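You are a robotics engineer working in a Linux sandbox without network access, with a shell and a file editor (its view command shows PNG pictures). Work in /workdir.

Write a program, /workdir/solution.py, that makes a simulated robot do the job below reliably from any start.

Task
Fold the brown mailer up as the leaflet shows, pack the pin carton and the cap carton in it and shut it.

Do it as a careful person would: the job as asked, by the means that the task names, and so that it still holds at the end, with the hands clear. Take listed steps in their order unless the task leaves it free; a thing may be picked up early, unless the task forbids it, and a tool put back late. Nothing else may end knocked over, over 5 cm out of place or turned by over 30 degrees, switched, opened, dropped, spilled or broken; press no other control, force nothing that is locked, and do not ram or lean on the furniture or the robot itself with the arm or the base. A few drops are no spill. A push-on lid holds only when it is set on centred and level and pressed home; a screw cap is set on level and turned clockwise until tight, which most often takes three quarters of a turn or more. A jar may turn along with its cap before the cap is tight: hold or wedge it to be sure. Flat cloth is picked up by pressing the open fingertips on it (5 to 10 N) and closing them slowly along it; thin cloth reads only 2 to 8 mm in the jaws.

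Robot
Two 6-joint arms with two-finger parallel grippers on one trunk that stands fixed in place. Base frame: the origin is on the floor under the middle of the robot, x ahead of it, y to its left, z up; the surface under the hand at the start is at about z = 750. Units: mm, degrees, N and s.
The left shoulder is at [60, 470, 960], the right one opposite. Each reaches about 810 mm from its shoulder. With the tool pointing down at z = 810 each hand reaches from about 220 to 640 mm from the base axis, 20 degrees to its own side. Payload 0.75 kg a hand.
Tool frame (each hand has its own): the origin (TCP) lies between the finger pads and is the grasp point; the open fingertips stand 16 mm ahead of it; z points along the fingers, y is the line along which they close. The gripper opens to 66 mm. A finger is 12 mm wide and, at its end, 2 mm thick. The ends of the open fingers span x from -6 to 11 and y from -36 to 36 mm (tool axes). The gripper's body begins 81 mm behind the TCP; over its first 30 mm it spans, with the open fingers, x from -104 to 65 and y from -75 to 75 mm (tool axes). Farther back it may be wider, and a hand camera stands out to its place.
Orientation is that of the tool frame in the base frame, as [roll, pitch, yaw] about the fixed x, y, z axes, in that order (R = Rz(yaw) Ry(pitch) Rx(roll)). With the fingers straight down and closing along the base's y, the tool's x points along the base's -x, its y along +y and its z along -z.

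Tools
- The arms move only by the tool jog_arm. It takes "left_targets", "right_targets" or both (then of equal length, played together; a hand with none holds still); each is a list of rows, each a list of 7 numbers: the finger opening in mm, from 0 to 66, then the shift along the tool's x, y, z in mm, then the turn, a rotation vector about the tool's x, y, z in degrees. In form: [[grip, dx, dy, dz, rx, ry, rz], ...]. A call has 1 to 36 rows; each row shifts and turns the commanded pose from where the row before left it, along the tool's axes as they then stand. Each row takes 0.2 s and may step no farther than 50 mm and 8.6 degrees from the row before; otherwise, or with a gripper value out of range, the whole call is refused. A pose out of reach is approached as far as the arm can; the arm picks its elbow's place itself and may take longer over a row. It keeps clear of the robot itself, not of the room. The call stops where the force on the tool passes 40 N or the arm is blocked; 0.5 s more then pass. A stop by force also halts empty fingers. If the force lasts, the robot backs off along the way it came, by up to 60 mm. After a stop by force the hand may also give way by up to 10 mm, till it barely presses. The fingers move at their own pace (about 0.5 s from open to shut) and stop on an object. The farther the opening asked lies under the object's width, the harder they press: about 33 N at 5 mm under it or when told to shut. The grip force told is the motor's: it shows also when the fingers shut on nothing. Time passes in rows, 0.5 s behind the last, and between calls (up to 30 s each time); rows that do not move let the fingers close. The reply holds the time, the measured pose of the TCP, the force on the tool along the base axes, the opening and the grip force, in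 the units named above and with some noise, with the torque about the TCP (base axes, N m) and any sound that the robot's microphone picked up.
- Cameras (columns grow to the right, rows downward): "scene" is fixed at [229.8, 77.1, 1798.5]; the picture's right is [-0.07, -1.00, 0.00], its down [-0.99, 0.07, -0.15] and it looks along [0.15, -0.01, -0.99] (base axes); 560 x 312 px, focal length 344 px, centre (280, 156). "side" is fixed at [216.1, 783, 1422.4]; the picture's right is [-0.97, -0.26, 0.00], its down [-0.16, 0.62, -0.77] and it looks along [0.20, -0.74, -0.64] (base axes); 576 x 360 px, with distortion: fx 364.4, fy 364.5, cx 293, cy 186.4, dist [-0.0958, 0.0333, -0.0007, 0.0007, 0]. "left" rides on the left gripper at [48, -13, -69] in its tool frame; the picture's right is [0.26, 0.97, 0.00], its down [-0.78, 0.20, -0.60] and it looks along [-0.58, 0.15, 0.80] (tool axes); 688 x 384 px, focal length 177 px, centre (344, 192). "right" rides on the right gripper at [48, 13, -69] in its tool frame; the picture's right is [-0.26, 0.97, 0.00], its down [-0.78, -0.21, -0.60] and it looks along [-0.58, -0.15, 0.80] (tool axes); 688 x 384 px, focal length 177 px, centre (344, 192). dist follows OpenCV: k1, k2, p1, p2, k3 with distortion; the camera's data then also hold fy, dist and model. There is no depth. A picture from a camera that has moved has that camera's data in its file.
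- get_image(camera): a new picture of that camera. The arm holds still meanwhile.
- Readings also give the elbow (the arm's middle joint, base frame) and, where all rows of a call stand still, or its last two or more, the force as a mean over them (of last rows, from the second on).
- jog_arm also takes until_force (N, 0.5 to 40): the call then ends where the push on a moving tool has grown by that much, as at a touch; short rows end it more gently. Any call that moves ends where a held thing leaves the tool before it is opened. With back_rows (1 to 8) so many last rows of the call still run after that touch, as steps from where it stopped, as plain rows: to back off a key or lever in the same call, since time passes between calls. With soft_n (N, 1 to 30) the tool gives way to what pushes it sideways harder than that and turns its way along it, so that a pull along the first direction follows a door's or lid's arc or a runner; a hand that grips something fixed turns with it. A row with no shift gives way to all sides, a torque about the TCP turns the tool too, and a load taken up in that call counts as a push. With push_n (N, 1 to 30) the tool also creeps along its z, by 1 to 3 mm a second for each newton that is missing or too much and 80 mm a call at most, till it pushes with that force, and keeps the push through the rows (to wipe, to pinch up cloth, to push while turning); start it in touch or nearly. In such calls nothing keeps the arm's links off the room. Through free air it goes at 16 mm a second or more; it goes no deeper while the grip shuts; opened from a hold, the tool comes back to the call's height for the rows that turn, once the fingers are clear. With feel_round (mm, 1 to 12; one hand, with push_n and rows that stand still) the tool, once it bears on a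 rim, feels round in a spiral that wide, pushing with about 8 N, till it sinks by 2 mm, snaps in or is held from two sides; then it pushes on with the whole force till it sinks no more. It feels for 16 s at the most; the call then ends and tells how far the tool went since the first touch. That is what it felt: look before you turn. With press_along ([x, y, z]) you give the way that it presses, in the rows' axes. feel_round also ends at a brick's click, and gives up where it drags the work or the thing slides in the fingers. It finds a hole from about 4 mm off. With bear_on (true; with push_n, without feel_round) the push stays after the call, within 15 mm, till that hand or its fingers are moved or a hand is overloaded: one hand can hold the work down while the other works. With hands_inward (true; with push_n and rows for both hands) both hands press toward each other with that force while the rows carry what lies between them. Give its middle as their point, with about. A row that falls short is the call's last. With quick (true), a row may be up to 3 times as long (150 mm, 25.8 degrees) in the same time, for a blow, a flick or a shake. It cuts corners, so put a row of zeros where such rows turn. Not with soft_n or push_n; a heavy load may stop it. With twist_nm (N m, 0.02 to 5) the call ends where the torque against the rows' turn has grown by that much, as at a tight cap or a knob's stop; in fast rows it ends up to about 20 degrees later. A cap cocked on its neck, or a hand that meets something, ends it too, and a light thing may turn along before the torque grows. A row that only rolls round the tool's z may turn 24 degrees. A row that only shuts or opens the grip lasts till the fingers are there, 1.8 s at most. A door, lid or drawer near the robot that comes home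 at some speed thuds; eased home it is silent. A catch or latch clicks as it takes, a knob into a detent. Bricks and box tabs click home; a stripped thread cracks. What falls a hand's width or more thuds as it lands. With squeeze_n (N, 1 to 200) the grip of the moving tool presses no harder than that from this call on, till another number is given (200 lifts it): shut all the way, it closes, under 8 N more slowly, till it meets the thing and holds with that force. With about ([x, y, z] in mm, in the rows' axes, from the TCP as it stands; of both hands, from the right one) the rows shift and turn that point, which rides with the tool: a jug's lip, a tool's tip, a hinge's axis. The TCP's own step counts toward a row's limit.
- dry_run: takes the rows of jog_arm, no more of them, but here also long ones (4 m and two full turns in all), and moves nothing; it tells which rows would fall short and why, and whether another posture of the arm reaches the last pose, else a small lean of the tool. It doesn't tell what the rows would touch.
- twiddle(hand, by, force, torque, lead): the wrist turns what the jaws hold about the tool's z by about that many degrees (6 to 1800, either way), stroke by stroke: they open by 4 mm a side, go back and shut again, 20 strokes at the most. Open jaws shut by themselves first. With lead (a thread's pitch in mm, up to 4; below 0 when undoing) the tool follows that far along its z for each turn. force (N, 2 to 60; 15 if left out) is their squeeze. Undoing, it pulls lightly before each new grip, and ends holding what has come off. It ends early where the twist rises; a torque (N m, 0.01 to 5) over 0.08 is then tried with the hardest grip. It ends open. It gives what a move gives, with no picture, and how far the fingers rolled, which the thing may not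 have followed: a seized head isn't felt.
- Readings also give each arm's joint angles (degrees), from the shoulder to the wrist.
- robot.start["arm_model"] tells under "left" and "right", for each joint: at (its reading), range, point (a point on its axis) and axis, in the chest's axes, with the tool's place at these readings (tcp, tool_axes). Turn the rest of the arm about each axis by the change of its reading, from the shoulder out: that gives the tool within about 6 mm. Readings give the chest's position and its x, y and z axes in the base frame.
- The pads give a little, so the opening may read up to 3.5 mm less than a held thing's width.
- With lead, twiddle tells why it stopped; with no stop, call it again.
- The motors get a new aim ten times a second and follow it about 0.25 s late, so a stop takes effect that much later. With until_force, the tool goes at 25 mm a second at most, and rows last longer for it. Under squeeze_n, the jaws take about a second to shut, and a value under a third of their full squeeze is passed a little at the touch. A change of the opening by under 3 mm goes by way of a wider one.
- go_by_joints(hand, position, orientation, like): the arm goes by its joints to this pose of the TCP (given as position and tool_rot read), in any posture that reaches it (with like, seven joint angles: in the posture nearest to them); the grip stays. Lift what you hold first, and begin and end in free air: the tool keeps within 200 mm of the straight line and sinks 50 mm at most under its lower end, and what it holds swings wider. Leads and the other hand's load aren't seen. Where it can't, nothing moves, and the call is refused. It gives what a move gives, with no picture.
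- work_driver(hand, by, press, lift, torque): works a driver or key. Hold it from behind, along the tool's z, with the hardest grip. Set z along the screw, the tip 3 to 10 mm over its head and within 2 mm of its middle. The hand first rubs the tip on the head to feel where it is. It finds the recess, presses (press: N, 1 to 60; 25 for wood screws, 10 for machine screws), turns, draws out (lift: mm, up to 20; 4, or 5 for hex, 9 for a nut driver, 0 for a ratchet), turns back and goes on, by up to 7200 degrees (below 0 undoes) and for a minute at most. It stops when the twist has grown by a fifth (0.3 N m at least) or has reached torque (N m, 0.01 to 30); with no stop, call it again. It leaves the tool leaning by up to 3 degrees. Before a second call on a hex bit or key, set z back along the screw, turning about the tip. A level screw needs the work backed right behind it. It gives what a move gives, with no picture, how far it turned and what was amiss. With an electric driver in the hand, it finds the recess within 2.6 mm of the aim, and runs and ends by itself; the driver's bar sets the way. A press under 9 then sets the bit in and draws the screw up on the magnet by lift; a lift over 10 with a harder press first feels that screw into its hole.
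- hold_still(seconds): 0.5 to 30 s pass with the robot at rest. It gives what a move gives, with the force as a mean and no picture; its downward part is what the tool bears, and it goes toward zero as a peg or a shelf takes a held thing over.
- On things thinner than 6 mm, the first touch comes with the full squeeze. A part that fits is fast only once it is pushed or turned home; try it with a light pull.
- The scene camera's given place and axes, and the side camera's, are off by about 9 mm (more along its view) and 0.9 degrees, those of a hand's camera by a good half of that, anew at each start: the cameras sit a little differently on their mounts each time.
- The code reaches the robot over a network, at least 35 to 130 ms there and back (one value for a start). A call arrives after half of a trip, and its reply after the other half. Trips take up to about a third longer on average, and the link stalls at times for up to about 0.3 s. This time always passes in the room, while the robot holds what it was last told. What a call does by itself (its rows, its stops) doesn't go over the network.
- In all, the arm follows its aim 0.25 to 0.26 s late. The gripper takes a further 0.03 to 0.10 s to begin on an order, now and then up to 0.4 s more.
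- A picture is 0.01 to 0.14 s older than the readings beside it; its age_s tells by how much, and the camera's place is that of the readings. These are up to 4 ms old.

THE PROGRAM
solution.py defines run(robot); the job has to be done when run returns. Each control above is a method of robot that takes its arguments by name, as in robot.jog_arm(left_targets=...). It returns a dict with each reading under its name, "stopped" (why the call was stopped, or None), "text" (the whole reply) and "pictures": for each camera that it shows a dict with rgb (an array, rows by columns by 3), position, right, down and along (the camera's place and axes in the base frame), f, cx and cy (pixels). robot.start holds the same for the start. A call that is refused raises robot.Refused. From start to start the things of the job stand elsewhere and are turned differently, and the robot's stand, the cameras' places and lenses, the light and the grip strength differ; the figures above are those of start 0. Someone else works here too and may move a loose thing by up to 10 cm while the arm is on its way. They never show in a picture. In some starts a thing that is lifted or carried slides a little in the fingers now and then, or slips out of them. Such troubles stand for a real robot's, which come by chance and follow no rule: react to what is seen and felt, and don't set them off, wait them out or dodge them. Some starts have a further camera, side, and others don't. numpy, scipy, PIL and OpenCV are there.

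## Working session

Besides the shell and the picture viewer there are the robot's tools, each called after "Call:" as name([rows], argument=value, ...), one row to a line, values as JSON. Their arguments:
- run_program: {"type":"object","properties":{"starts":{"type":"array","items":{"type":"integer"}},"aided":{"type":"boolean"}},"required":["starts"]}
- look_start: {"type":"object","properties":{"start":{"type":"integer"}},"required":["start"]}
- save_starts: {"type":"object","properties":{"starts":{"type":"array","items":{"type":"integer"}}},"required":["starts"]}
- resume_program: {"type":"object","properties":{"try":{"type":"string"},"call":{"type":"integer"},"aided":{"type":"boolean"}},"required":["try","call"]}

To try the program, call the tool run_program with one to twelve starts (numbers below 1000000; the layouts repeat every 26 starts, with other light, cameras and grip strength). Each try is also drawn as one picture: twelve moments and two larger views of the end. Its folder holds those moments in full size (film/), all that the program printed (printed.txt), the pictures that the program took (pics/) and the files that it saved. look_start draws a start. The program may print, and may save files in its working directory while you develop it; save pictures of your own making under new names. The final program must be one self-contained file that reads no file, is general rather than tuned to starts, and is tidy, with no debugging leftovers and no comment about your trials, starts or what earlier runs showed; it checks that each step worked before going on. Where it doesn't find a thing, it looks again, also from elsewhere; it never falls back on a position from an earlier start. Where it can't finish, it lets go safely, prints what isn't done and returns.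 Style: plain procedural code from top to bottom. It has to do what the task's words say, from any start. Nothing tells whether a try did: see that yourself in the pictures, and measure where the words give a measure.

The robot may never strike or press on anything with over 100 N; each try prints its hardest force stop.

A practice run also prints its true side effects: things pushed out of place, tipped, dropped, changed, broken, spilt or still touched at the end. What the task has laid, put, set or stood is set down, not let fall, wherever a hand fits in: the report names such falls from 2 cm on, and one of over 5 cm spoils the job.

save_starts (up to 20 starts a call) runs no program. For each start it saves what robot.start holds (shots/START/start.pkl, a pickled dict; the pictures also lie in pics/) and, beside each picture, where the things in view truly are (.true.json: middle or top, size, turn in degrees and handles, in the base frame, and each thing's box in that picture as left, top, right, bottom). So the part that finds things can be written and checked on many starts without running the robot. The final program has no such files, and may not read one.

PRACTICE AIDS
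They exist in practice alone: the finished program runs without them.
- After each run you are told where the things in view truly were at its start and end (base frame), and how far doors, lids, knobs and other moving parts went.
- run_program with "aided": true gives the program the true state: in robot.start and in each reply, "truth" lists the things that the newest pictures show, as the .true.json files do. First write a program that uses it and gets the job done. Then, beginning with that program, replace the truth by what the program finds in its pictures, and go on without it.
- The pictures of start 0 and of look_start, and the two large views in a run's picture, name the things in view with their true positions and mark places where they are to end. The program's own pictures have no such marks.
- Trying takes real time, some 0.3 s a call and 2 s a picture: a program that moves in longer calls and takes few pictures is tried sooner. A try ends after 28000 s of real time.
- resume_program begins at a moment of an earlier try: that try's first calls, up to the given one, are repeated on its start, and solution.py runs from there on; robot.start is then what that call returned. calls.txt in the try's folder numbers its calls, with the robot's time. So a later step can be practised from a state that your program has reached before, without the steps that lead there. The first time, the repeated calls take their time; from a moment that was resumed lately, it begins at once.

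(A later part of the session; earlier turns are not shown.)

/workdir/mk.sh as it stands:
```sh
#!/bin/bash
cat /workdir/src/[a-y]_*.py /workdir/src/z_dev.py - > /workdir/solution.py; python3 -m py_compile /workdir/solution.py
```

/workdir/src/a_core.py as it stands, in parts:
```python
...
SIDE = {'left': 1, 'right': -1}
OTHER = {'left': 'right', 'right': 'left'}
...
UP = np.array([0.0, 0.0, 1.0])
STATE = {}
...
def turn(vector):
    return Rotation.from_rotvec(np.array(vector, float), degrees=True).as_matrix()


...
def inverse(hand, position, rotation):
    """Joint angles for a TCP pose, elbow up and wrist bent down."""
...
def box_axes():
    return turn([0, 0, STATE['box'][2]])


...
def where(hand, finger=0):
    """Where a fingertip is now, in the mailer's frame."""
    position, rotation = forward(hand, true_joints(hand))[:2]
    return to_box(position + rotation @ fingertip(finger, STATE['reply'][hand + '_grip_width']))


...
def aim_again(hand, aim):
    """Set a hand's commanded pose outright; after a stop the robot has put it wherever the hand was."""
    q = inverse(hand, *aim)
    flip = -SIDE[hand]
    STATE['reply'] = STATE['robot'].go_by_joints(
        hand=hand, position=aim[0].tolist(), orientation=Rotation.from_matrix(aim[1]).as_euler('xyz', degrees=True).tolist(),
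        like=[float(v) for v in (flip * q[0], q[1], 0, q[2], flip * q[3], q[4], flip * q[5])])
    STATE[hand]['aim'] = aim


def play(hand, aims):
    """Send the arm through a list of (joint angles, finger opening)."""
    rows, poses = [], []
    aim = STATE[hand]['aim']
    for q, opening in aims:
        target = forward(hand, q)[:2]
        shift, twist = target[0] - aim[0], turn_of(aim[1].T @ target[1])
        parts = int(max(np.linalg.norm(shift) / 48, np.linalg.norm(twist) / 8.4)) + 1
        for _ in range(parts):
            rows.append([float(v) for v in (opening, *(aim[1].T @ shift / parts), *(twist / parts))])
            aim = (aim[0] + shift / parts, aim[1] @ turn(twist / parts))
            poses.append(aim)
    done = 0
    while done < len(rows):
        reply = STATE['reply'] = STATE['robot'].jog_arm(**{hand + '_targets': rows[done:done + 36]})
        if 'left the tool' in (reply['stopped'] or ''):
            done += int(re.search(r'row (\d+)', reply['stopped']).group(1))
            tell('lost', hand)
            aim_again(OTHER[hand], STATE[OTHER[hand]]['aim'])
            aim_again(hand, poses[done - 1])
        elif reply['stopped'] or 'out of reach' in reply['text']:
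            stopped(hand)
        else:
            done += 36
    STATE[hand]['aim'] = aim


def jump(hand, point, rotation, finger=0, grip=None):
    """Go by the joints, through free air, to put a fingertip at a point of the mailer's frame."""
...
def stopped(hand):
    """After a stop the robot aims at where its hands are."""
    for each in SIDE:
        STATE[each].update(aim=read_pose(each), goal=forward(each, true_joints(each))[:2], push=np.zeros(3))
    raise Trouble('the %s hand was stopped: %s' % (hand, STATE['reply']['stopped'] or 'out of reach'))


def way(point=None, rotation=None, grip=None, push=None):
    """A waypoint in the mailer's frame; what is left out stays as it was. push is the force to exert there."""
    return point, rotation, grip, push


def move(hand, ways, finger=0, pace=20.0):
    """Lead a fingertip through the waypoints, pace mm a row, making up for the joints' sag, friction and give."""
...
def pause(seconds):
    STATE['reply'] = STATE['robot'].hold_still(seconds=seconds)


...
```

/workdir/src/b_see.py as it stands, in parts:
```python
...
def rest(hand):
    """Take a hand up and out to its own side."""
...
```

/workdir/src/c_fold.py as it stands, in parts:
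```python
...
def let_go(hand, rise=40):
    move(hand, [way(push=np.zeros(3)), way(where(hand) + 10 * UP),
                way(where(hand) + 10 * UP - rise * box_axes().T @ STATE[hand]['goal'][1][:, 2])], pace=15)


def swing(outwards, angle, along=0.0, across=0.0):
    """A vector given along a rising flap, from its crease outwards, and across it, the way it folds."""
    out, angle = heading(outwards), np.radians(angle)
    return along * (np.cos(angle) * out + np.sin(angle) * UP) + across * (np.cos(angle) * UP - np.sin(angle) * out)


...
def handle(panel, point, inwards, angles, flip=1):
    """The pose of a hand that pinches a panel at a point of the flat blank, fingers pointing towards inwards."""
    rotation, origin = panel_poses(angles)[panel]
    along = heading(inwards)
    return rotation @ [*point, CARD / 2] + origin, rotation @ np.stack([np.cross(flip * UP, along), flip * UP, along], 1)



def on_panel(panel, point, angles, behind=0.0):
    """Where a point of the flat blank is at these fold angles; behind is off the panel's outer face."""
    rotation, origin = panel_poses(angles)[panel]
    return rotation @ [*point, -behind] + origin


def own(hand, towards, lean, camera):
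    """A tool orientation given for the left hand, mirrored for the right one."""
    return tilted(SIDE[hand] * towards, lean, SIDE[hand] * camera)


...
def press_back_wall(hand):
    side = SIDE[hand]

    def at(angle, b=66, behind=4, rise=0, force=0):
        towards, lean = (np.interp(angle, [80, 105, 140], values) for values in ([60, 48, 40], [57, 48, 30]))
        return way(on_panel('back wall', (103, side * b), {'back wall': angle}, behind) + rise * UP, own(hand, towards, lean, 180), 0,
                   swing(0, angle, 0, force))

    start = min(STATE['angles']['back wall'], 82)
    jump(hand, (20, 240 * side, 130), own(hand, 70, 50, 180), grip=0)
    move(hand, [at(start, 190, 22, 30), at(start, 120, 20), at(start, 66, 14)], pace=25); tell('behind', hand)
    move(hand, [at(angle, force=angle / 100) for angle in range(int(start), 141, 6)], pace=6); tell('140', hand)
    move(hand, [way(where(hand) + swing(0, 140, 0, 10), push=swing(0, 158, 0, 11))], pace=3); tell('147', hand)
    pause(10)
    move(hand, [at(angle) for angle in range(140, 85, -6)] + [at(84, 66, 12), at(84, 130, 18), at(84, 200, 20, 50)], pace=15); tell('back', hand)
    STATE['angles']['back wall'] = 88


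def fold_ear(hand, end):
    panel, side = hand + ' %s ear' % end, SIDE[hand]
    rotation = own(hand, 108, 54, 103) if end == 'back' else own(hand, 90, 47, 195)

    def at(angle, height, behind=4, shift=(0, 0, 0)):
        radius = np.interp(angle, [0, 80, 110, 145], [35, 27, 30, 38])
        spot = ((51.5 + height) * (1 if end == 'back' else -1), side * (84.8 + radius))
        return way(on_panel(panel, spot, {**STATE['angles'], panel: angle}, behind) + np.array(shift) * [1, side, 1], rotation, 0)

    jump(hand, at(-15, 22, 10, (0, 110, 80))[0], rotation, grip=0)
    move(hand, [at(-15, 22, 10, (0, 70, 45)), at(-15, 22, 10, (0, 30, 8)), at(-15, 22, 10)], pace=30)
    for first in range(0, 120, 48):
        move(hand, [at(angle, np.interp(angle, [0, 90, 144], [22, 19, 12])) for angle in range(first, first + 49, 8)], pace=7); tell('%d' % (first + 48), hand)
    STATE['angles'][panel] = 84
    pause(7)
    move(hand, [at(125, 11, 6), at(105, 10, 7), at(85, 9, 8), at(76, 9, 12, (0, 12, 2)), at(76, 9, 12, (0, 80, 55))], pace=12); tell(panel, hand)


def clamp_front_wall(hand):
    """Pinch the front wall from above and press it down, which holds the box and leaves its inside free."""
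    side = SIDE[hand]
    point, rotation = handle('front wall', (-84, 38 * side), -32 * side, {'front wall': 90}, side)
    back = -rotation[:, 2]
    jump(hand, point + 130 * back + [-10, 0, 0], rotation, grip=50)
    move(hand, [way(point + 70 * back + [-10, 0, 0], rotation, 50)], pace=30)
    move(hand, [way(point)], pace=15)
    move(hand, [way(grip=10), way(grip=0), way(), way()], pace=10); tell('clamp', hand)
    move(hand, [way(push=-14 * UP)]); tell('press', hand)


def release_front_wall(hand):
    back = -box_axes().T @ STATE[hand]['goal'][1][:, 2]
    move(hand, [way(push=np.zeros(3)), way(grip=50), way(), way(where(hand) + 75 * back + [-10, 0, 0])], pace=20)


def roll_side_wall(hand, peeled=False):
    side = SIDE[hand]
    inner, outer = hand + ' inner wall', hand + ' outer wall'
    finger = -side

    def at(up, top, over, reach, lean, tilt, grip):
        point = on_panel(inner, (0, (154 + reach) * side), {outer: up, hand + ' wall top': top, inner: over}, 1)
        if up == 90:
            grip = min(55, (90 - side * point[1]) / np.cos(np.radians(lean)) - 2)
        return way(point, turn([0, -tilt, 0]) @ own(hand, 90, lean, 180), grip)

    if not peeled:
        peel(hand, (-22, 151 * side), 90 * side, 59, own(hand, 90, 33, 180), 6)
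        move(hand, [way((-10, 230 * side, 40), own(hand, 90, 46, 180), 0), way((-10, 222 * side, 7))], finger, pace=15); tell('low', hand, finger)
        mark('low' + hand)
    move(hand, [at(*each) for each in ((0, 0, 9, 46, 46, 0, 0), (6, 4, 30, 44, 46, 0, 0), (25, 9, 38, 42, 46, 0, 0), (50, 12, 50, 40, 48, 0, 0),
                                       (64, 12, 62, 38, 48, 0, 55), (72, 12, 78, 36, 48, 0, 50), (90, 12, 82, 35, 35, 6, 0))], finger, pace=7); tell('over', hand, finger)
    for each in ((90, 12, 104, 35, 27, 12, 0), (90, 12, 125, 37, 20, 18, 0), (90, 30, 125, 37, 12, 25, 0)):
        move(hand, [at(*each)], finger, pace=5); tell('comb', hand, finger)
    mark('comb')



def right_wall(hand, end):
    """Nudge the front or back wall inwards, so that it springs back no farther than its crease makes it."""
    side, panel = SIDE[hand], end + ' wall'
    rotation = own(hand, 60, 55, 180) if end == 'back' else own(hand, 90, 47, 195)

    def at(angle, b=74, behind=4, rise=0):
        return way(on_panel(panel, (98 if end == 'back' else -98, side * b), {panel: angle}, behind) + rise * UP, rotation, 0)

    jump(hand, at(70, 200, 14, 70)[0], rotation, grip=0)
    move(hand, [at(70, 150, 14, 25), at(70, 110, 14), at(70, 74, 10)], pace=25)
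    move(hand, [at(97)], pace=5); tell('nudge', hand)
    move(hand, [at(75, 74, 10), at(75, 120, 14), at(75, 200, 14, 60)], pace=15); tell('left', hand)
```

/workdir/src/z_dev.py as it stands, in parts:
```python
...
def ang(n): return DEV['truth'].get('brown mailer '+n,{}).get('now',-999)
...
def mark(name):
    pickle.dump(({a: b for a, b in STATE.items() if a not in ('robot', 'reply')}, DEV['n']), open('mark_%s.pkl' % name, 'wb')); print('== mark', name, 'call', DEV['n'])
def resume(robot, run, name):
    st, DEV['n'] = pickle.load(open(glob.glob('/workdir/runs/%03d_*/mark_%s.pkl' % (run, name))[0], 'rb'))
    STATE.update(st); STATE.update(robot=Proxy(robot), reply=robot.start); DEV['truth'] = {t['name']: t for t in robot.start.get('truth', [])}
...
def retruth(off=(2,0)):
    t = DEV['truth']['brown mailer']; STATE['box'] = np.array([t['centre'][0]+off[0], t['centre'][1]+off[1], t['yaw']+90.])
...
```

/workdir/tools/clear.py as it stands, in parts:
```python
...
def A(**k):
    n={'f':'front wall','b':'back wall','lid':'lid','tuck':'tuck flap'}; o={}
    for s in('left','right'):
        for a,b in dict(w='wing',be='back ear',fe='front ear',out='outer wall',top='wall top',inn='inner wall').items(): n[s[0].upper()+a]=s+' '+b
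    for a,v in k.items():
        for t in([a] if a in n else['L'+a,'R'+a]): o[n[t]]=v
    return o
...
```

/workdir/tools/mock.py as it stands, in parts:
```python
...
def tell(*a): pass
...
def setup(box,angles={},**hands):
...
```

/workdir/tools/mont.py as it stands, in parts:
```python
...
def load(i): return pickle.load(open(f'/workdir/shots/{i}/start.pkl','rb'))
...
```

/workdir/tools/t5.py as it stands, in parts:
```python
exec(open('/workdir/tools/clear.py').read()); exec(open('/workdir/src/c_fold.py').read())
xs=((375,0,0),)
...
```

```bash
cd /workdir
python3 - <<'E'
s=open('src/c_fold.py').read()
a=s.index('def fold_ear('); b=s.index('def roll_side_wall')
s=s[:a]+'''def fold_ear(hand, end):
    panel, side = hand + ' %s ear' % end, SIDE[hand]

    def at(angle, behind=4, shift=(0, 0, 0)):
        radius = np.interp(angle, [30, 80, 110, 145], [31, 26, 30, 38])
        spot = (65 if end == 'back' else -65, side * (84.8 + radius))
        towards = np.interp(angle, [0, 60], [78, 106])
        rotation = own(hand, towards, 54, towards - 3) if end == 'back' else own(hand, 90, 47, 195)
        return way(on_panel(panel, spot, {**STATE['angles'], panel: angle}, behind) + np.array(shift) * [1, side, 1], rotation, 0)

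    jump(hand, *at(-35, 8, (0, 110, 90))[:2], grip=0)
    move(hand, [at(-35, 8, (0, 70, 45)), at(-35, 8, (0, 30, 8)), at(-35, 8)], pace=30)
    for first in range(-24, 120, 56):
        move(hand, [at(angle) for angle in range(first, first + 57, 8)], pace=7); tell('%d' % (first + 56), hand)
    STATE['angles'][panel] = 84
    pause(7)
    move(hand, [at(125, 6), at(105, 7), at(85, 8), at(76, 12, (0, 12, 2)), at(76, 12, (0, 80, 55)), at(76, 12, (0, 120, 100))], pace=12); tell(panel, hand)


def clamp_front_wall(hand, angle):
    """Pinch the front wall from above and press it down, which holds the box and leaves its inside free."""
    side = SIDE[hand]
    point, rotation = handle('front wall', (-88, 34 * side), -32 * side, {'front wall': angle}, side)
    back = -rotation[:, 2]
    jump(hand, point + 130 * back + [-10, 0, 0], rotation, grip=50)
    move(hand, [way(point + 70 * back + [-6, 0, 0])], pace=30)
    move(hand, [way(point + 16 * rotation[:, 2])], pace=15)
    move(hand, [way(grip=12), way(grip=0), way(), way()], pace=10); tell('clamp', hand)
    move(hand, [way(push=-14 * UP)]); tell('press', hand)
    STATE['angles']['front wall'] = angle


def release_front_wall(hand):
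    back = -box_axes().T @ STATE[hand]['goal'][1][:, 2]
    move(hand, [way(push=np.zeros(3)), way(grip=40), way(), way(where(hand) + 75 * back), way(where(hand) + 130 * back)], pace=20)


def prop_back_wall(hand):
    """Push the lid's wing forwards until the back wall stands upright."""
    side = SIDE[hand]

    def at(angle, b=100, behind=5):
        return way(on_panel('lid', (172, side * b), {'back wall': angle}, behind), own(hand, 72, 62, 180), 0)

    jump(hand, *at(62, 210)[:2], grip=0)
    move(hand, [at(62)], pace=25)
    move(hand, [at(80), at(96)], pace=7); tell('prop', hand)


def unprop_back_wall(hand):
    point = where(hand)
    move(hand, [way(point + [40, 0, 0])], pace=5)
    move(hand, [way(point + [50, 110 * SIDE[hand], 10])], pace=25)


'''+s[b:]
s=s[:s.index('def right_wall')].rstrip()+'\n'
open('src/c_fold.py','w').write(s)
E
cat > /tmp/m.py <<'E'
setup((384,0,-4),A(f=88,b=80,Rw=10))
SKIP={'front wall'};clamp_front_wall('left',86)
SKIP={'right back ear'}; fold_ear('right','back')
SKIP={'right front ear'}; fold_ear('right','front')
SKIP={'front wall'}; rest('right'); release_front_wall('left'); rest('left'); clamp_front_wall('right',86)
SKIP={'left back ear'}; fold_ear('left','back')
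SKIP={'left front ear'}; fold_ear('left','front')
SKIP={'left back ear','left front ear'}
jump('left',(-22,260,110),own('left',90,33,180))
roll_side_wall('left')
move('left',[way((0,80,32),turn([0,-28,0])@own('left',90,5,180),24)])
SKIP={'front wall'};release_front_wall('right'); SKIP=set(); rest('right'); prop_back_wall('right'); unprop_back_wall('right')
E
python3 tools/mock.py < /tmp/m.py
```

```text
fold_ear:183 r move q7=158 
prop_back_wall:213 r move f/Rwing 0@6; t/Rwing 0@6
unprop_back_wall:218 r move f/Rwing 0@0; t/Rwing 0@0
```

```bash
cd /workdir; ./mk.sh <<'E'
def trial(robot):
    resume(robot,43,'pinside'); retruth(); STATE['angles']['back wall']=78
    let_go('left',70); rest('left'); clamp_front_wall('left',86); retruth()
    fold_ear('right','back'); fold_ear('right','front')
    rest('right'); release_front_wall('left'); rest('left'); retruth(); tell('free'); mark('rears'); clamp_front_wall('right',86); retruth()
    fold_ear('left','back'); fold_ear('left','front'); mark('ears')
    jump('left',(-22,260,110),own('left',90,33,180))
    roll_side_wall('left')
    R=turn([0,-28,0])@own('left',90,5,180)
    move('left',[way((0,80,34),R,24)],pace=4); tell('fork','left')
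    release_front_wall('right'); rest('right'); prop_back_wall('right'); mark('prop')
    for g,z in ((12,31),(0,29),(0,25),(0,21)):
        move('left',[way((0,84,z),R),way(grip=g),way(),way()],pace=20); tell('g%d z%d'%(g,z),'left')
    unprop_back_wall('right')
    move('left',[way(grip=50),way(),way()]); tell('open50','left')
E
```

```text
(no output)
```

Call:
resume_program(try="043_start5", call=144, aided=true)

```text
start 5: the program ran to its end; ended at 753 s after 73 calls; force stops 0; side effects: sample mailer left inner is still touched; picture: runs/048_start5/film.png
truly, at the start (base frame, mm): brown mailer middle [347.0, 13.0, 751.0], turned -97.0 degrees; pin carton middle [307.0, 330.0, 758.0], turned -135.0 degrees; brown mailer inside top [351.0, 13.0, 753.0], turned -97.0 degrees; cap carton middle [402.0, -326.0, 759.0], turned 80.0 degrees; brown mailer right inner wall middle [324.0, -168.0, 751.0], turned to -0.0 degrees (shut 90.0, open 0.0); brown mailer right wall top middle [328.0, -136.0, 751.0], turned to -0.0 degrees (shut 90.0, open 0.0); brown mailer left outer wall middle [363.0, 130.0, 751.0], turned to -0.0 degrees (shut 90.0, open 0.0); brown mailer right back ear middle [412.0, -103.0, 751.0], turned to 0.0 degrees (shut 90.0, open 0.0); brown mailer left front ear middle [282.0, 130.0, 751.0], turned to -0.0 degrees (shut 90.0, open 0.0); brown mailer right outer wall middle [332.0, -104.0, 751.0], turned to -0.0 degrees (shut 90.0, open 0.0); brown mailer left wall top middle [367.0, 163.0, 751.0], turned to -0.0 degrees (shut 90.0, open 0.0); brown mailer left inner wall middle [371.0, 195.0, 751.0], turned to -0.0 degrees (shut 90.0, open 0.0); brown mailer left back ear middle [440.0, 110.0, 751.0],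 turned to 0.0 degrees (shut 90.0, open 0.0); brown mailer right lid wing middle [494.0, -105.0, 751.0], turned to 0.0 degrees (shut 90.0, open 0.0); brown mailer front wall middle [267.0, 24.0, 751.0], turned to 0.0 degrees (shut 90.0, open 0.0); brown mailer right front ear middle [255.0, -83.0, 751.0], turned to -0.0 degrees (shut 90.0, open 0.0)
truly, at the end (base frame, mm): brown mailer middle [385.0, 4.0, 751.0], turned -98.0 degrees; pin carton middle [307.0, 330.0, 758.0], turned -135.0 degrees; brown mailer inside top [389.0, 4.0, 753.0], turned -98.0 degrees; cap carton middle [402.0, -326.0, 759.0], turned 80.0 degrees; brown mailer left outer wall middle [397.0, 92.0, 781.0], turned to 88.2 degrees (shut 90.0, open 0.0); brown mailer left inner wall middle [394.0, 73.0, 791.0], turned to 101.4 degrees (shut 90.0, open 0.0); brown mailer left front ear middle [365.0, 93.0, 782.0], turned to 89.2 degrees (shut 90.0, open 0.0); brown mailer left wall top middle [397.0, 91.0, 813.0], turned to 47.7 degrees (shut 90.0, open 0.0); brown mailer left back ear middle [431.0, 84.0, 783.0], turned to 89.0 degrees (shut 90.0, open 0.0); brown mailer front wall middle [331.0, 12.0, 781.0], turned to 84.7 degrees (shut 90.0, open 0.0); brown mailer back wall middle [441.0, -4.0, 781.0], turned to 78.9 degrees (shut 90.0, open 0.0); brown mailer left lid wing middle [469.0, 92.0, 859.0], turned to 0.1 degrees (shut 90.0, open 0.0); brown mailer lid middle [456.0, -6.0, 859.0], turned to 1.2 degrees (shut 90.0, open 0.0); brown mailer right lid wing middle [437.0, -102.0, 860.0], turned to 14.2 degrees (shut 90.0, open 0.0); brown mailer right front ear middle [341.0, -78.0, 782.0], turned to 84.2 degrees (shut 90.0, open 0.0); brown mailer right back ear middle [407.0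, -88.0, 783.0], turned to 81.8 degrees (shut 90.0, open 0.0)
truly, parts that move: brown mailer right inner wall turns from 90 (shut) to 0 (open) degrees: -0 at the start, -0.1 to -0 on the way, -0.1 at the end; brown mailer right wall top turns from 90 (shut) to 0 (open) degrees: -0 at the start, -0.1 to -0 on the way, -0.1 at the end; brown mailer left outer wall turns from 90 (shut) to 0 (open) degrees: -0 at the start, -0.1 to 91.3 on the way, 88.2 at the end; brown mailer right back ear turns from 90 (shut) to 0 (open) degrees: 0 at the start, -0.7 to 139.7 on the way, 81.8 at the end; brown mailer left front ear turns from 90 (shut) to 0 (open) degrees: -0 at the start, -13.1 to 140 on the way, 89.2 at the end; brown mailer right outer wall turns from 90 (shut) to 0 (open) degrees: -0 at the start, -0 to 0.4 on the way, 0.3 at the end; brown mailer left wall top turns from 90 (shut) to 0 (open) degrees: -0 at the start, -1.2 to 68.9 on the way, 47.7 at the end; brown mailer left inner wall turns from 90 (shut) to 0 (open) degrees: -0 at the start, -0 to 122.6 on the way, 101.4 at the end
f=85
184 88 l(-26 93 14) e(-0.8 2.0 -2.7) F(-2 2 0) [1 -2 2 y0] Lbe=83 Lfe=71 Rbe=82 Rfe=84 b=75 f=85
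185 144 l(-22 60 15) e(3.6 2.4 -1.3) F(0 1 -1) [1 -2 2 y0] Lbe=83 Lfe=140 Rbe=82 Rfe=84 b=75 f=84
187 left front ear l(-30 224 115) e(0.3 -0.0 -1.3) F(2 0 -0) [1 -2 2 y0] Lbe=83 Lfe=82 Rbe=82 Rfe=84 Rlidw=9 b=75 f=84
== mark ears call 187
191 down l(-22 219 2) e(0.3 1.3 1.4) F(-2 3 8) [1 -2 1 y0] Lbe=83 Lfe=82 Rbe=82 Rfe=84 b=75 f=84
192 edge l(-24 208 3) e(-2.3 -3.3 0.3) F(-0 9 1) [1 -3 2 y0] Lbe=83 Lfe=82 Rbe=82 Rfe=84 b=75 f=85
194 peel l(-25 187 48) e(-2.6 -4.6 0.8) F(2 4 2) [1 -3 2 y0] Lbe=83 Lfe=82 Lin=36 Ltop=14 Rbe=82 Rfe=84 b=75 f=85
196 set l(-21 211 47) e(1.2 -2.1 0.5) F(2 -1 -0) [1 -3 2 y0] Lbe=83 Lfe=82 Lin=16 Rbe=82 Rfe=84 b=75 f=85
197 low l(-12 222 7) e(-1.6 -0.0 -0.2) F(-2 -0 -0) [1 -3 2 y0] Lbe=83 Lfe=82 Lin=16 Rbe=82 Rfe=84 b=75 f=85
== mark lowleft call 197
199 over l(4 53 70) e(4.1 1.7 3.3) F(-1 3 1) [1 -3 1 y0] Lbe=95 Lfe=96 Lin=35 Lout=91 Ltop=50 Rbe=82 Rfe=84 b=75 f=85
200 comb l(1 53 59) e(1.2 -1.8 5.0) F(-2 1 3) [1 -3 1 y0] Lbe=90 Lfe=89 Lin=42 Lout=88 Ltop=69 Rbe=82 Rfe=84 b=75 f=85
201 comb l(3 58 47) e(2.8 -2.2 5.6) F(-2 2 1) [1 -3 1 y0] Lbe=89 Lfe=89 Lin=75 Lout=88 Ltop=64 Rbe=82 Rfe=84 b=75 f=85
202 lost l(5 74 39) e(3.7 -4.7 7.7) F(1 -1 -0) g25.1 [2 -3 2 y0] Lbe=89 Lfe=89 Lin=92 Lout=88 Ltop=58 Rbe=82 Rfe=84 b=75 f=85
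204 comb l(4 64 42) e(4.5 -2.7 7.9) F(1 -1 0) [2 -2 2 y0] Lbe=89 Lfe=89 Lin=100 Lout=89 Ltop=55 Rbe=82 Rfe=84 b=76 f=85
== mark comb call 204
205 fork l(-2 76 37) e(-1.6 -3.8 3.4) F(-0 -1 1) [0 -1 2 y1] Lbe=89 Lfe=89 Lin=99 Lout=89 Ltop=55 Rbe=82 Rfe=84 b=76 f=85
210 prop r(56 -100 138) e(10.6 -0.2 16.4) F(1 1 -1) [-17 2 2 y-13] Lbe=89 Lfe=89 Lin=100 Lout=89 Ltop=55 Rbe=82 Rlidw=12 b=76 f=85 lid=2
== mark prop call 210
211 g12 z31 l(1 80 35) e(1.2 -3.9 4.2) F(1 -2 2) g13.8 [-14 -1 2 y-10] Lbe=90 Lfe=90 Lin=120 Lout=90 Ltop=50 Rbe=82 Rlidw=14 b=76 f=85 lid=6
212 g0 z29 l(2 82 35) e(2.1 -1.6 5.5) F(-1 2 7) g9.1 [-12 -2 6 y-9 t3] Lbe=90 Lfe=90 Lin=123 Lout=90 Ltop=56 Rbe=82 Rlidw=15 b=77 f=85 lid=5
213 g0 z25 l(3 82 34) e(2.7 -2.0 9.4) F(-2 3 7) g8.8 [-10 -3 7 y-8 t3] Lbe=90 Lfe=90 Lin=122 Lout=90 Ltop=57 Rbe=82 Rlidw=19 b=77 f=85 lid=6
214 g0 z21 l(3 81 34) e(3.5 -3.1 13.3) F(-3 6 12) g8.6 [-9 -3 7 y-7 t4] Lbe=90 Lfe=90 Lin=121 Lout=90 Ltop=58 Rbe=82 Rlidw=20 b=78 f=85 lid=6
217 open50 l(-0 83 22) e(-0.1 -0.8 0.5) F(0 -1 0) [-4 5 1 y-5] Lbe=89 Lfe=89 Lin=102 Lout=88 Ltop=48 Rbe=82 Rfe=84 Rlidw=14 b=79 f=85 lid=1
```

```bash
cd /workdir; head -22 runs/048_start5/printed.txt
```

```text
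150 clamp l(-53 26 24) e(0.4 0.3 0.0) F(-2 1 1) g1.8 [-1 -3 2 y0] Lfe=-13 Lin=1 Ltop=-1 Rfe=-13 b=76 f=86
151 press l(-53 27 24) e(-0.2 1.3 -0.4) F(1 -3 9) g1.9 [-2 -2 2 y-1] Lfe=-13 Lin=1 Ltop=-1 Rfe=-13 b=76 f=85
154 32 r(46 -116 15) e(3.2 -2.6 -2.1) F(2 1 -1) [-2 0 3 y0] Lfe=-13 Ltop=-1 Rbe=28 Rfe=-13 Rlidw=9 b=88 f=86
155 88 r(30 -96 15) e(1.9 -5.2 -5.0) F(-0 -1 0) [-2 0 2 y0] Lfe=-13 Ltop=-1 Rbe=77 Rfe=-13 Rlidw=9 b=86 f=85
156 144 r(27 -60 16) e(-1.2 -2.4 -4.0) F(-2 -3 1) [-2 0 1 y0] Lfe=-13 Rbe=139 Rfe=-13 Rlidw=9 b=80 f=85
158 right back ear r(32 -223 117) e(-0.3 0.9 -2.2) F(-1 0 0) [-2 0 1 y0] Lfe=-13 Ltop=-1 Rbe=82 Rfe=-13 Rlidw=9 b=75 f=85
161 32 r(-44 -114 13) e(-3.3 -0.4 -2.5) F(-1 -1 -0) [1 3 2 y0] Lfe=-13 Ltop=-1 Rbe=82 Rfe=26 Rlidw=9 b=75 f=85
162 88 r(-26 -94 13) e(-0.8 -2.8 -3.9) F(-2 -3 -0) [1 3 2 y0] Lfe=-13 Ltop=-1 Rbe=82 Rfe=68 Rlidw=9 b=75 f=85
163 144 r(-23 -61 14) e(3.1 -3.4 -3.0) F(-0 -1 -0) [1 3 2 y0] Lfe=-13 Ltop=-1 Rbe=82 Rfe=143 Rlidw=9 b=75 f=85
165 right front ear r(-29 -224 113) e(0.7 0.2 -2.9) F(0 0 0) [1 3 2 y0] Lfe=-13 Ltop=-1 Rbe=82 Rfe=84 b=75 f=85
168 free [-2 0 1 y0] Lfe=-13 Ltop=-1 Rfe=84 Rlidw=9
== mark rears call 168
172 clamp r(-53 -25 24) e(0.5 0.8 -0.5) F(0 2 -0) g1.8 [-2 1 2 y0] Lfe=-13 Rbe=82 Rfe=84 Rlidw=9 b=75 f=85
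173 press r(-54 -27 23) e(-0.6 -1.3 -1.3) F(-1 -1 13) g1.9 [-3 -1 2 y1] Lfe=-13 Rbe=82 Rfe=84 Rlidw=9 b=75 f=85
176 32 l(48 117 17) e(5.1 3.4 0.1) F(3 1 -2) [-2 1 2 y0] Lbe=25 Lfe=-13 Rbe=82 Rfe=84 b=82 f=85
177 88 l(34 96 19) e(5.9 5.4 -1.0) F(2 1 -1) [-2 1 2 y0] Lbe=69 Lfe=-13 Rbe=82 Rfe=84 b=82 f=84
178 144 l(28 60 18) e(-0.4 2.8 -2.0) F(-3 2 -0) [-2 1 1 y0] Lbe=141 Lfe=-13 Rbe=82 Rfe=84 b=80 f=84
180 left back ear l(32 224 118) e(-0.3 -0.1 -1.2) F(1 1 0) [-2 1 2 y0] Lbe=83 Lfe=-13 Rbe=82 Rfe=84 b=75 f=84
183 32 l(-45 113 13) e(-4.0 -0.8 -2.3) F(-1 1 -1) [1 -3 2 y0] Lbe=83 Lfe=28 Rbe=82 Rfe=84 b=75 f=85
184 88 l(-26 93 14) e(-0.8 2.0 -2.7) F(-2 2 0) [1 -2 2 y0] Lbe=83 Lfe=71 Rbe=82 Rfe=84 b=75 f=85
185 144 l(-22 60 15) e(3.6 2.4 -1.3) F(0 1 -1) [1 -2 2 y0] Lbe=83 Lfe=140 Rbe=82 Rfe=84 b=75 f=84
187 left front ear l(-30 224 115) e(0.3 -0.0 -1.3) F(2 0 -0) [1 -2 2 y0] Lbe=83 Lfe=82 Rbe=82 Rfe=84 Rlidw=9 b=75 f=84
```

```bash
cd /workdir; python3 - <<'E'
import pickle
exec(open('src/a_core.py').read())
np.set_printoptions(suppress=True,precision=1,linewidth=150)
L=pickle.load(open('/workdir/runs/048_start5/log.pkl','rb'))
for n,k,st,r in L:
    if n in(207,208,209,210,211,215):
        print(n,k,r['right_joint angles'],r['right_position'],st['right']['aim'][0],inverse('right',*st['right']['aim']),r['right_ft_force'],r['stopped'])
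E
```

```text
207 jog_arm [25.2, -8.7, 0.0, 116.6, 5.2, 70.0, 22.2] [330.2, -324.1, 974.2] [326.2 -98.5 912.7] [ 46.5   9.6 114.6  37.5  31.  -69.1] [3.4, 1.5, 0.0] None
208 jog_arm [6.8, 41.1, 0.0, 84.4, 68.3, 79.3, -22.1] [509.2, -232.5, 892.1] [ 328.2 -324.9  973. ] [ 26.2  -8.2 116.3   3.6  71.1  23.6] [-4.6, -0.6, 0.0] None
209 jog_arm [18.8, 46.7, 0.0, 72.8, 72.6, 72.4, -12.7] [516.8, -122.2, 894.7] [ 508.7 -231.   886.7] [  7.2  41.5  84.   67.1  78.9 -21.7] [-4.6, -1.3, -0.6] None
210 jog_arm [21.8, 35.2, 0.0, 92.5, 77.1, 67.2, -20.0] [453.2, -119.5, 907.5] [ 514.5 -121.   890.6] [ 19.2  46.8  72.7  71.4  72.2 -12.1] [1.5, 0.5, -1.2] None
211 jog_arm [21.8, 35.2, 0.0, 92.5, 77.1, 67.2, -20.0] [453.2, -119.6, 907.5] [ 446.5 -116.6  903.4] [ 22.5  35.   92.9  75.9  66.9 -19.3] [2.6, 0.6, -1.2] None
215 jog_arm [19.2, 40.4, 0.0, 78.4, 72.8, 72.4, -11.6] [499.0, -124.3, 926.8] [ 446.5 -116.6  903.4] [ 22.5  35.   92.9  75.9  66.9 -19.3] [-1.6, -0.3, 0.2] None
```

```bash
cd /workdir; python3 - <<'E'
import pickle
exec(open('src/a_core.py').read())
np.set_printoptions(suppress=True,precision=1,linewidth=170)
L=pickle.load(open('/workdir/runs/048_start5/log.pkl','rb'))
for n,k,st,r in L:
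    if 201<=n<=207:
        print(n,k,'R',r['right_position'],st['right']['aim'][0],r['right_ft_force'],'L',r['left_position'],st['left']['aim'][0],r['left_ft_force'],r['stopped'])
print(r.keys())
E
```

```text
201 jog_arm R [340.1, -34.9, 792.8] [332.2 -36.7 785.7] [-0.6, -3.7, 12.8] L [393.7, 78.5, 803.9] [397.   76.5 818.3] [-1.6, 1.7, 1.0] None
202 jog_arm R [340.4, -34.9, 793.0] [332.2 -36.7 785.7] [0.9, 0.2, 0.2] L [392.5, 77.9, 802.0] [395.2  76.5 811.1] [0.5, -0.9, -0.5] stopped in row 6 (left hand): the held thing left the tool; the commanded pose is now the measured one
203 go_by_joints R [341.1, -35.0, 793.1] [332.2 -36.7 785.7] [0.5, 1.2, 0.6] L [393.7, 79.7, 801.2] [395.2  76.5 811.1] [-1.3, -1.1, 0.6] stopped (left hand): the held thing left the tool; the commanded pose is now the measured one
204 go_by_joints R [341.2, -34.7, 793.3] [332.2 -36.7 785.7] [-0.7, -0.1, -0.5] L [393.0, 79.5, 802.0] [395.2  76.5 811.1] [0.9, -1.3, 0.1] None
205 jog_arm R [339.1, -33.8, 793.2] [332.2 -36.7 785.7] [-0.4, 0.5, -0.8] L [385.6, 78.0, 800.8] [392.3  77.1 807. ] [-0.4, -0.7, 0.9] None
206 jog_arm R [330.3, -100.3, 916.5] [332.2 -36.7 785.7] [-0.8, 0.2, -0.7] L [388.2, 79.6, 801.1] [390.6  76.3 810. ] [-0.3, -0.6, -0.1] None
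207 jog_arm R [330.2, -324.1, 974.2] [326.2 -98.5 912.7] [3.4, 1.5, 0.0] L [387.7, 79.9, 800.8] [390.6  76.3 810. ] [-1.0, 0.8, 0.8] None
dict_keys(['stopped', 't', 'left_position', 'left_tool_rot', 'left_ft_force', 'left_torque', 'left_grip_width', 'left_gripper_force', 'left_joint angles', 'left_elbow', 'right_position', 'right_tool_rot', 'right_ft_force', 'right_torque', 'right_grip_width', 'right_gripper_force', 'right_joint angles', 'right_elbow', "left joints allow a turn about the tool's z of", 'chest position', 'chest axes', 'truth'])
```

```bash
cd /workdir; python3 - <<'E'
s=open('src/a_core.py').read()
s=s.replace("""            tell('lost', hand)
            aim_again(OTHER[hand], STATE[OTHER[hand]]['aim'])
            aim_again(hand, poses[done - 1])
""","""            tell('lost', hand)
            if not any(aim_again(hand, poses[done - 1]) and aim_again(OTHER[hand], STATE[OTHER[hand]]['aim']) for _ in range(5)):
                stopped(hand)
""")
s=s.replace("""    STATE[hand]['aim'] = aim


def play""","""    STATE[hand]['aim'] = aim
    return not STATE['reply']['stopped']


def play""")
open('src/a_core.py','w').write(s)
s=open('src/c_fold.py').read()
s=s.replace("""        spot = (65 if end == 'back' else -65, side * (84.8 + radius))
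""","""        spot = (51.5 + np.interp(angle, [0, 70, 145], [11, 19, 13]) if end == 'back' else -65, side * (84.8 + radius))
""")
s=s.replace("push=swing(0, 158, 0, 11))]","push=swing(0, 158, 0, 18))]")
s=s.replace("""    move(hand, [at(80), at(96)], pace=7); tell('prop', hand)


def unprop_back_wall(hand):
    point = where(hand)
    move(hand, [way(point + [40, 0, 0])], pace=5)
    move(hand, [way(point + [50, 110 * SIDE[hand], 10])], pace=25)
""","""    move(hand, [at(80), at(95)], pace=7); tell('prop', hand)
    move(hand, [at(80)], pace=2)
    move(hand, [at(72), at(72, 210)], pace=25); tell('nudged', hand)
""")
s=s.replace("""def release_front_wall(hand):""","""def straighten_front_wall(hand):
    point, rotation = handle('front wall', (-88, 34 * SIDE[hand]), -32 * SIDE[hand], {'front wall': 91}, SIDE[hand])
    move(hand, [way(point + 16 * rotation[:, 2], rotation)], pace=2)


def release_front_wall(hand):""")
open('src/c_fold.py','w').write(s)
E
./mk.sh <<'E'
def trial(robot):
    resume(robot,44,'walls'); retruth(); STATE['angles']['back wall']=85
    press_back_wall('right'); STATE['angles']['back wall']=85
    rest('right'); let_go('left',70); rest('left'); retruth(); mark('walls'); clamp_front_wall('right',86); retruth()
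    fold_ear('left','back'); fold_ear('left','front'); straighten_front_wall('right')
    prop_back_wall('left'); retruth(); mark('ears')
    jump('left',(-22,260,110),own('left',90,33,180))
    roll_side_wall('left')
    R=turn([0,-28,0])@own('left',90,5,180)
    move('left',[way((0,81,33),R,22)],pace=4); tell('fork','left')
    for g,z in ((12,31),(0,31),(0,25),(0,21)):
        move('left',[way((0,84,z),R),way(grip=g),way(),way()],pace=20); tell('g%d z%d'%(g,z),'left')
    move('left',[way(grip=50),way(),way()]); tell('open50','left')
E
```

```text
(no output)
```

Call:
resume_program(try="044_start5", call=150, aided=true)

```text
start 5: the program ran to its end; ended at 723 s after 55 calls; force stops 0; side effects: sample mailer front is still touched; sample mailer left inner is still touched; sample mailer left front ear is still touched; picture: runs/049_start5/film.png
truly, at the start (base frame, mm): brown mailer middle [347.0, 13.0, 751.0], turned -97.0 degrees; pin carton middle [307.0, 330.0, 758.0], turned -135.0 degrees; brown mailer inside top [351.0, 13.0, 753.0], turned -97.0 degrees; cap carton middle [402.0, -326.0, 759.0], turned 80.0 degrees; brown mailer right inner wall middle [324.0, -168.0, 751.0], turned to -0.0 degrees (shut 90.0, open 0.0); brown mailer right wall top middle [328.0, -136.0, 751.0], turned to -0.0 degrees (shut 90.0, open 0.0); brown mailer left outer wall middle [363.0, 130.0, 751.0], turned to -0.0 degrees (shut 90.0, open 0.0); brown mailer right back ear middle [412.0, -103.0, 751.0], turned to 0.0 degrees (shut 90.0, open 0.0); brown mailer left front ear middle [282.0, 130.0, 751.0], turned to -0.0 degrees (shut 90.0, open 0.0); brown mailer right outer wall middle [332.0, -104.0, 751.0], turned to -0.0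 degrees (shut 90.0, open 0.0); brown mailer left wall top middle [367.0, 163.0, 751.0], turned to -0.0 degrees (shut 90.0, open 0.0); brown mailer left inner wall middle [371.0, 195.0, 751.0], turned to -0.0 degrees (shut 90.0, open 0.0); brown mailer left back ear middle [440.0, 110.0, 751.0], turned to 0.0 degrees (shut 90.0, open 0.0); brown mailer right lid wing middle [494.0, -105.0, 751.0], turned to 0.0 degrees (shut 90.0, open 0.0); brown mailer front wall middle [267.0, 24.0, 751.0], turned to 0.0 degrees (shut 90.0, open 0.0); brown mailer right front ear middle [255.0, -83.0, 751.0], turned to -0.0 degrees (shut 90.0, open 0.0)
truly, at the end (base frame, mm): brown mailer middle [389.0, -19.0, 751.0], turned -103.0 degrees; pin carton middle [307.0, 330.0, 758.0], turned -135.0 degrees; brown mailer inside top [393.0, -20.0, 753.0], turned -103.0 degrees; cap carton middle [402.0, -326.0, 759.0], turned 80.0 degrees; brown mailer front wall middle [340.0, -8.0, 781.0], turned to 92.2 degrees (shut 90.0, open 0.0); brown mailer left inner wall middle [421.0, 116.0, 777.0], turned to 114.9 degrees (shut 90.0, open 0.0); brown mailer left front ear middle [381.0, 68.0, 779.0], turned to 95.0 degrees (shut 90.0, open 0.0); brown mailer left outer wall middle [416.0, 96.0, 751.0], turned to -0.0 degrees (shut 90.0, open 0.0); brown mailer left back ear middle [456.0, 72.0, 781.0], turned to 32.4 degrees (shut 90.0, open 0.0); brown mailer left wall top middle [423.0, 128.0, 752.0], turned to 6.5 degrees (shut 90.0, open 0.0); brown mailer right front ear middle [311.0, -111.0, 780.0], turned to -12.9 degrees (shut 90.0, open 0.0); brown mailer left lid wing middle [479.0, 61.0, 859.0], turned to 1.4 degrees (shut 90.0, open 0.0); brown mailer right outer wall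 middle [363.0, -134.0, 752.0], turned to 0.4 degrees (shut 90.0, open 0.0); brown mailer back wall middle [444.0, -32.0, 781.0], turned to 80.4 degrees (shut 90.0, open 0.0); brown mailer right back ear middle [431.0, -136.0, 777.0], turned to -29.2 degrees (shut 90.0, open 0.0); brown mailer lid middle [457.0, -35.0, 859.0], turned to 0.2 degrees (shut 90.0, open 0.0)
truly, parts that move: brown mailer right inner wall turns from 90 (shut) to 0 (open) degrees: -0 at the start, -0.1 to -0 on the way, -0.1 at the end; brown mailer right wall top turns from 90 (shut) to 0 (open) degrees: -0 at the start, -0.1 to -0 on the way, -0.1 at the end; brown mailer left outer wall turns from 90 (shut) to 0 (open) degrees: -0 at the start, -0.1 to 2.2 on the way, -0 at the end; brown mailer right back ear turns from 90 (shut) to 0 (open) degrees: 0 at the start, -60.9 to 0 on the way, -29.2 at the end; brown mailer left front ear turns from 90 (shut) to 0 (open) degrees: -0 at the start, -13.1 to 146.6 on the way, 95 at the end; brown mailer right outer wall turns from 90 (shut) to 0 (open) degrees: -0 at the start, -0 to 0.5 on the way, 0.4 at the end; brown mailer left wall top turns from 90 (shut) to 0 (open) degrees: -0 at the start, -1.4 to 13.5 on the way, 6.5 at the end; brown mailer left inner wall turns from 90 (shut) to 0 (open) degrees: -0 at the start, -0 to 120.4 on the way, 114.9 at the end
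 Rbe=-31 b=79 f=84
175 88 l(-25 94 14) e(0.3 2.6 -2.6) F(-1 2 1) [4 -7 2 y-4] Lbe=27 Lfe=58 Ltop=-1 Rbe=-31 b=79 f=84
176 144 l(-22 60 16) e(3.8 2.8 -1.0) F(1 0 1) [4 -7 2 y-3] Lbe=27 Lfe=147 Ltop=-1 Rbe=-31 b=79 f=84
178 left front ear l(-30 224 116) e(0.3 0.0 -0.7) F(1 -0 -1) [4 -6 1 y-3] Lfe=86 Ltop=-1 Rbe=-31 Rlidw=10 b=79 f=84
182 prop l(49 101 120) e(2.2 1.1 -1.4) F(1 -1 -1) [2 -5 3 y-2] Lbe=27 Lfe=86 Llidw=2 Rbe=-31 Rlidw=10 b=96 f=91 lid=1
184 nudged l(97 212 113) e(1.8 1.8 -0.5) F(3 -0 -1) [2 -5 2 y-2] Lbe=27 Lfe=86 Llidw=2 Rbe=-31 Rlidw=10 b=95 f=89 lid=1
== mark ears call 184
188 down l(-22 220 2) e(-0.4 2.1 1.5) F(-3 -0 4) [-2 0 2 y1] Lbe=27 Lfe=86 Rbe=-31 Rlidw=10 b=95 f=89 lid=1
189 edge l(-24 210 3) e(-1.6 -1.3 0.6) F(-1 11 -0) [-2 0 1 y1] Lbe=27 Lfe=86 Llidw=2 Rbe=-31 Rlidw=10 b=95 f=90 lid=1
191 peel l(-23 187 49) e(-1.3 -4.5 2.1) F(-0 6 2) [-2 -1 1 y1] Lbe=27 Lfe=86 Lin=38 Llidw=1 Ltop=14 Rbe=-31 Rlidw=10 b=95 f=90 lid=1
193 set l(-21 213 46) e(1.3 0.0 -0.5) F(-0 -0 -1) [-2 0 2 y1] Lbe=27 Lfe=86 Lin=16 Llidw=1 Rbe=-31 Rlidw=10 b=95 f=90 lid=1
194 low l(-11 224 6) e(-1.1 1.8 -0.7) F(-2 -0 -1) [-2 0 2 y1] Lbe=27 Lfe=86 Lin=16 Rbe=-31 Rlidw=10 b=95 f=90 lid=1
== mark lowleft call 194
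196 over l(24 80 75) e(24.0 28.4 8.2) F(-5 15 11) [6 -9 1 y-5] Lbe=31 Lfe=86 Lin=108 Llidw=1 Lout=2 Ltop=12 Rbe=-29 b=77 f=90
197 comb l(26 81 67) e(26.4 26.4 13.2) F(-4 15 14) g39.2 [7 -10 1 y-6] Lbe=31 Lfe=86 Lin=108 Llidw=1 Lout=2 Ltop=12 Rbe=-29 b=78 f=91
198 comb l(30 86 58) e(29.7 26.2 16.6) F(-5 16 19) g31.4 [8 -12 1 y-7] Lbe=28 Lfe=86 Lin=113 Llidw=1 Ltop=8 Rbe=-29 b=82 f=91
199 comb l(31 93 52) e(31.3 25.4 18.8) F(0 13 15) g23.1 [8 -12 1 y-7] Lbe=29 Lfe=86 Lin=114 Llidw=1 Ltop=7 Rbe=-29 b=81 f=91
== mark comb call 199
200 fork l(32 105 49) e(31.5 24.0 15.7) F(6 8 8) [8 -12 1 y-7] Lbe=30 Lfe=86 Lin=114 Llidw=1 Ltop=7 Rbe=-29 b=81 f=91
201 g12 z31 l(31 109 48) e(31.4 24.8 17.1) F(5 10 13) g14.2 [8 -12 1 y-7] Lbe=31 Lfe=86 Lin=114 Llidw=1 Ltop=7 Rbe=-29 b=80 f=92
202 g0 z31 l(32 111 48) e(31.6 27.2 16.7) F(4 11 13) g8.9 [8 -12 1 y-7] Lbe=32 Lfe=86 Lin=116 Llidw=1 Ltop=6 Rbe=-29 b=80 f=92
203 g0 z25 l(32 111 47) e(31.8 27.2 22.3) F(-2 14 20) g8.9 [8 -12 1 y-7] Lbe=32 Lfe=86 Lin=118 Llidw=1 Ltop=3 Rbe=-29 b=81 f=92
204 g0 z21 l(32 111 47) e(31.8 26.8 25.9) F(-7 18 25) g8.9 [8 -12 1 y-7] Lbe=33 Lfe=86 Lin=120 Llidw=1 Rbe=-29 b=80 f=91
205 open50 l(24 101 35) e(23.6 16.8 14.5) F(4 8 8) g51.4 [6 -11 1 y-6] Lbe=32 Lfe=95 Lin=115 Llidw=1 Ltop=6 Rbe=-29 b=80 f=92
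```

```bash
cd /workdir; head -14 runs/049_start5/printed.txt
```

```text
152 behind r(72 -66 48) e(-1.5 0.0 -2.2) F(-2 -2 -1) [-2 0 2 y0] Lbe=-11 Lfe=-13 Lin=2 Ltop=-1 Rbe=-11 Rlidw=14 b=87
153 140 r(19 -66 38) e(1.1 -0.2 -2.6) F(2 1 1) [-3 0 2 y0] Lbe=-11 Lfe=-13 Lin=2 Ltop=-1 Rbe=-11 Rlidw=14 b=135
154 147 r(10 -66 29) e(-2.8 0.2 -2.0) F(8 4 15) [-3 0 2 y-1] Lbe=-24 Lfe=-13 Lin=2 Ltop=-1 Rbe=-24 Rlidw=14 b=148
156 back r(80 -201 98) e(1.9 -0.8 -1.9) F(2 1 0) [-7 -1 2 y-2] Lbe=-31 Lfe=-13 Lin=2 Ltop=-1 Rbe=-31 Rlidw=10 b=94
== mark walls call 159
163 clamp r(-52 -24 25) e(1.3 1.1 0.7) F(2 0 -0) g1.9 [-1 1 2 y0] Lbe=-31 Lfe=-13 Rbe=-31 Rlidw=10 b=90 f=85
164 press r(-53 -26 24) e(-0.4 -0.1 -0.1) F(1 3 11) g1.9 [-3 1 2 y1] Lbe=-31 Lfe=-13 Rbe=-31 Rlidw=10 b=90 f=84
167 32 l(56 131 15) e(14.8 17.0 -2.4) F(2 5 -1) [-1 -2 2 y-1] Lbe=-2 Lfe=-13 Lin=1 Ltop=-1 Rbe=-31 b=87 f=85
168 88 l(25 92 20) e(-1.3 0.9 -0.9) F(-1 2 0) [5 -9 2 y-5] Lbe=27 Lfe=-13 Lin=1 Ltop=-1 Rbe=-31 b=79 f=84
169 144 l(25 58 16) e(-0.8 0.9 -1.0) F(-0 0 -0) [5 -8 2 y-5] Lbe=27 Lfe=-13 Lin=1 Ltop=-1 Rbe=-31 b=79 f=84
171 left back ear l(32 224 120) e(0.9 0.2 -1.5) F(1 -0 -1) [5 -7 2 y-4] Lfe=-13 Ltop=-1 Rbe=-31 Rlidw=10 b=79 f=84
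174 32 l(-42 114 14) e(-1.4 0.2 -1.3) F(-3 0 -1) [4 -7 2 y-4] Lbe=27 Lfe=18 Ltop=-1 Rbe=-31 b=79 f=84
175 88 l(-25 94 14) e(0.3 2.6 -2.6) F(-1 2 1) [4 -7 2 y-4] Lbe=27 Lfe=58 Ltop=-1 Rbe=-31 b=79 f=84
176 144 l(-22 60 16) e(3.8 2.8 -1.0) F(1 0 1) [4 -7 2 y-3] Lbe=27 Lfe=147 Ltop=-1 Rbe=-31 b=79 f=84
```

```bash
cd /workdir; python3 - <<'E'
s=open('src/c_fold.py').read()
s=s.replace("""    jump(hand, *at(-35, 8, (0, 110, 90))[:2], grip=0)
    move(hand, [at(-35, 8, (0, 70, 45)), at(-35, 8, (0, 30, 8)), at(-35, 8)], pace=30)
    for first in range(-24, 120, 56):
        move(hand, [at(angle) for angle in range(first, first + 57, 8)], pace=7); tell('%d' % (first + 56), hand)
""","""    jump(hand, *at(-55, 8, (0, 120, 90))[:2], grip=0)
    move(hand, [at(-55, 8, (0, 80, 45)), at(-55, 8, (0, 40, 8)), at(-55, 8)], pace=30)
    for first in range(-42, 120, 48):
        move(hand, [at(angle) for angle in range(first, first + 49, 8)], pace=7); tell('%d' % (first + 48), hand)
""")
s=s.replace("np.interp(angle, [0, 70, 145], [11, 19, 13])","np.interp(angle, [-10, 60, 150], [10, 19, 13])")
open('src/c_fold.py','w').write(s)
E
python3 tools/mock.py <<'E'
setup((384,0,-4),A(f=88,b=86,Rw=10,Lbe=-20,Lfe=-20))
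SKIP={'front wall'}; clamp_front_wall('right',86)
SKIP=set(); fold_ear('left','back')
fold_ear('left','front')
E
./mk.sh <<'E'
def trial(robot):
    resume(robot,44,'walls'); retruth(); STATE['angles']['back wall']=85
    rest('right'); let_go('left',70); rest('left'); retruth(); mark('walls'); clamp_front_wall('right',86); retruth()
    fold_ear('left','back'); retruth(); fold_ear('left','front'); straighten_front_wall('right')
    prop_back_wall('left'); retruth(); mark('ears')
    if ang('left back ear') < 70 and ang('left back ear') > -100: return
    jump('left',(-22,260,110),own('left',90,33,180))
    roll_side_wall('left')
    R=turn([0,-28,0])@own('left',90,5,180)
    move('left',[way((0,81,33),R,22)],pace=4); tell('fork','left')
    for g,z in ((12,31),(0,31),(0,25),(0,21)):
        move('left',[way((0,84,z),R),way(grip=g),way(),way()],pace=20); tell('g%d z%d'%(g,z),'left')
    move('left',[way(grip=50),way(),way()]); tell('open50','left')
E
```

```text
fold_ear:178 l move f/Lback ear 0@6; t/Lback ear 3@5
fold_ear:180 l move f/Lback ear 0@0; t/Lback ear 0@2
fold_ear:180 l move f/Lback ear 0@0; t/Lback ear 1@0
fold_ear:180 l move rail/Lwing 7@6; rail/Lfront ear 6@6
fold_ear:183 l move f/Lback ear 0@0; t/Lback ear 0@0
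fold_ear:178 l move t/Lfront ear 0@5; f/Lfront ear 0@5
fold_ear:180 l move f/Lfront ear 0@0; t/Lfront ear 0@1
fold_ear:180 l move f/Lfront ear 4@0; t/Lfront ear 1@0
fold_ear:180 l move f/front wall 6@6; f/Lfront ear 5@6
fold_ear:183 l move f/Lfront ear 0@0; t/Lfront ear 0@1
```

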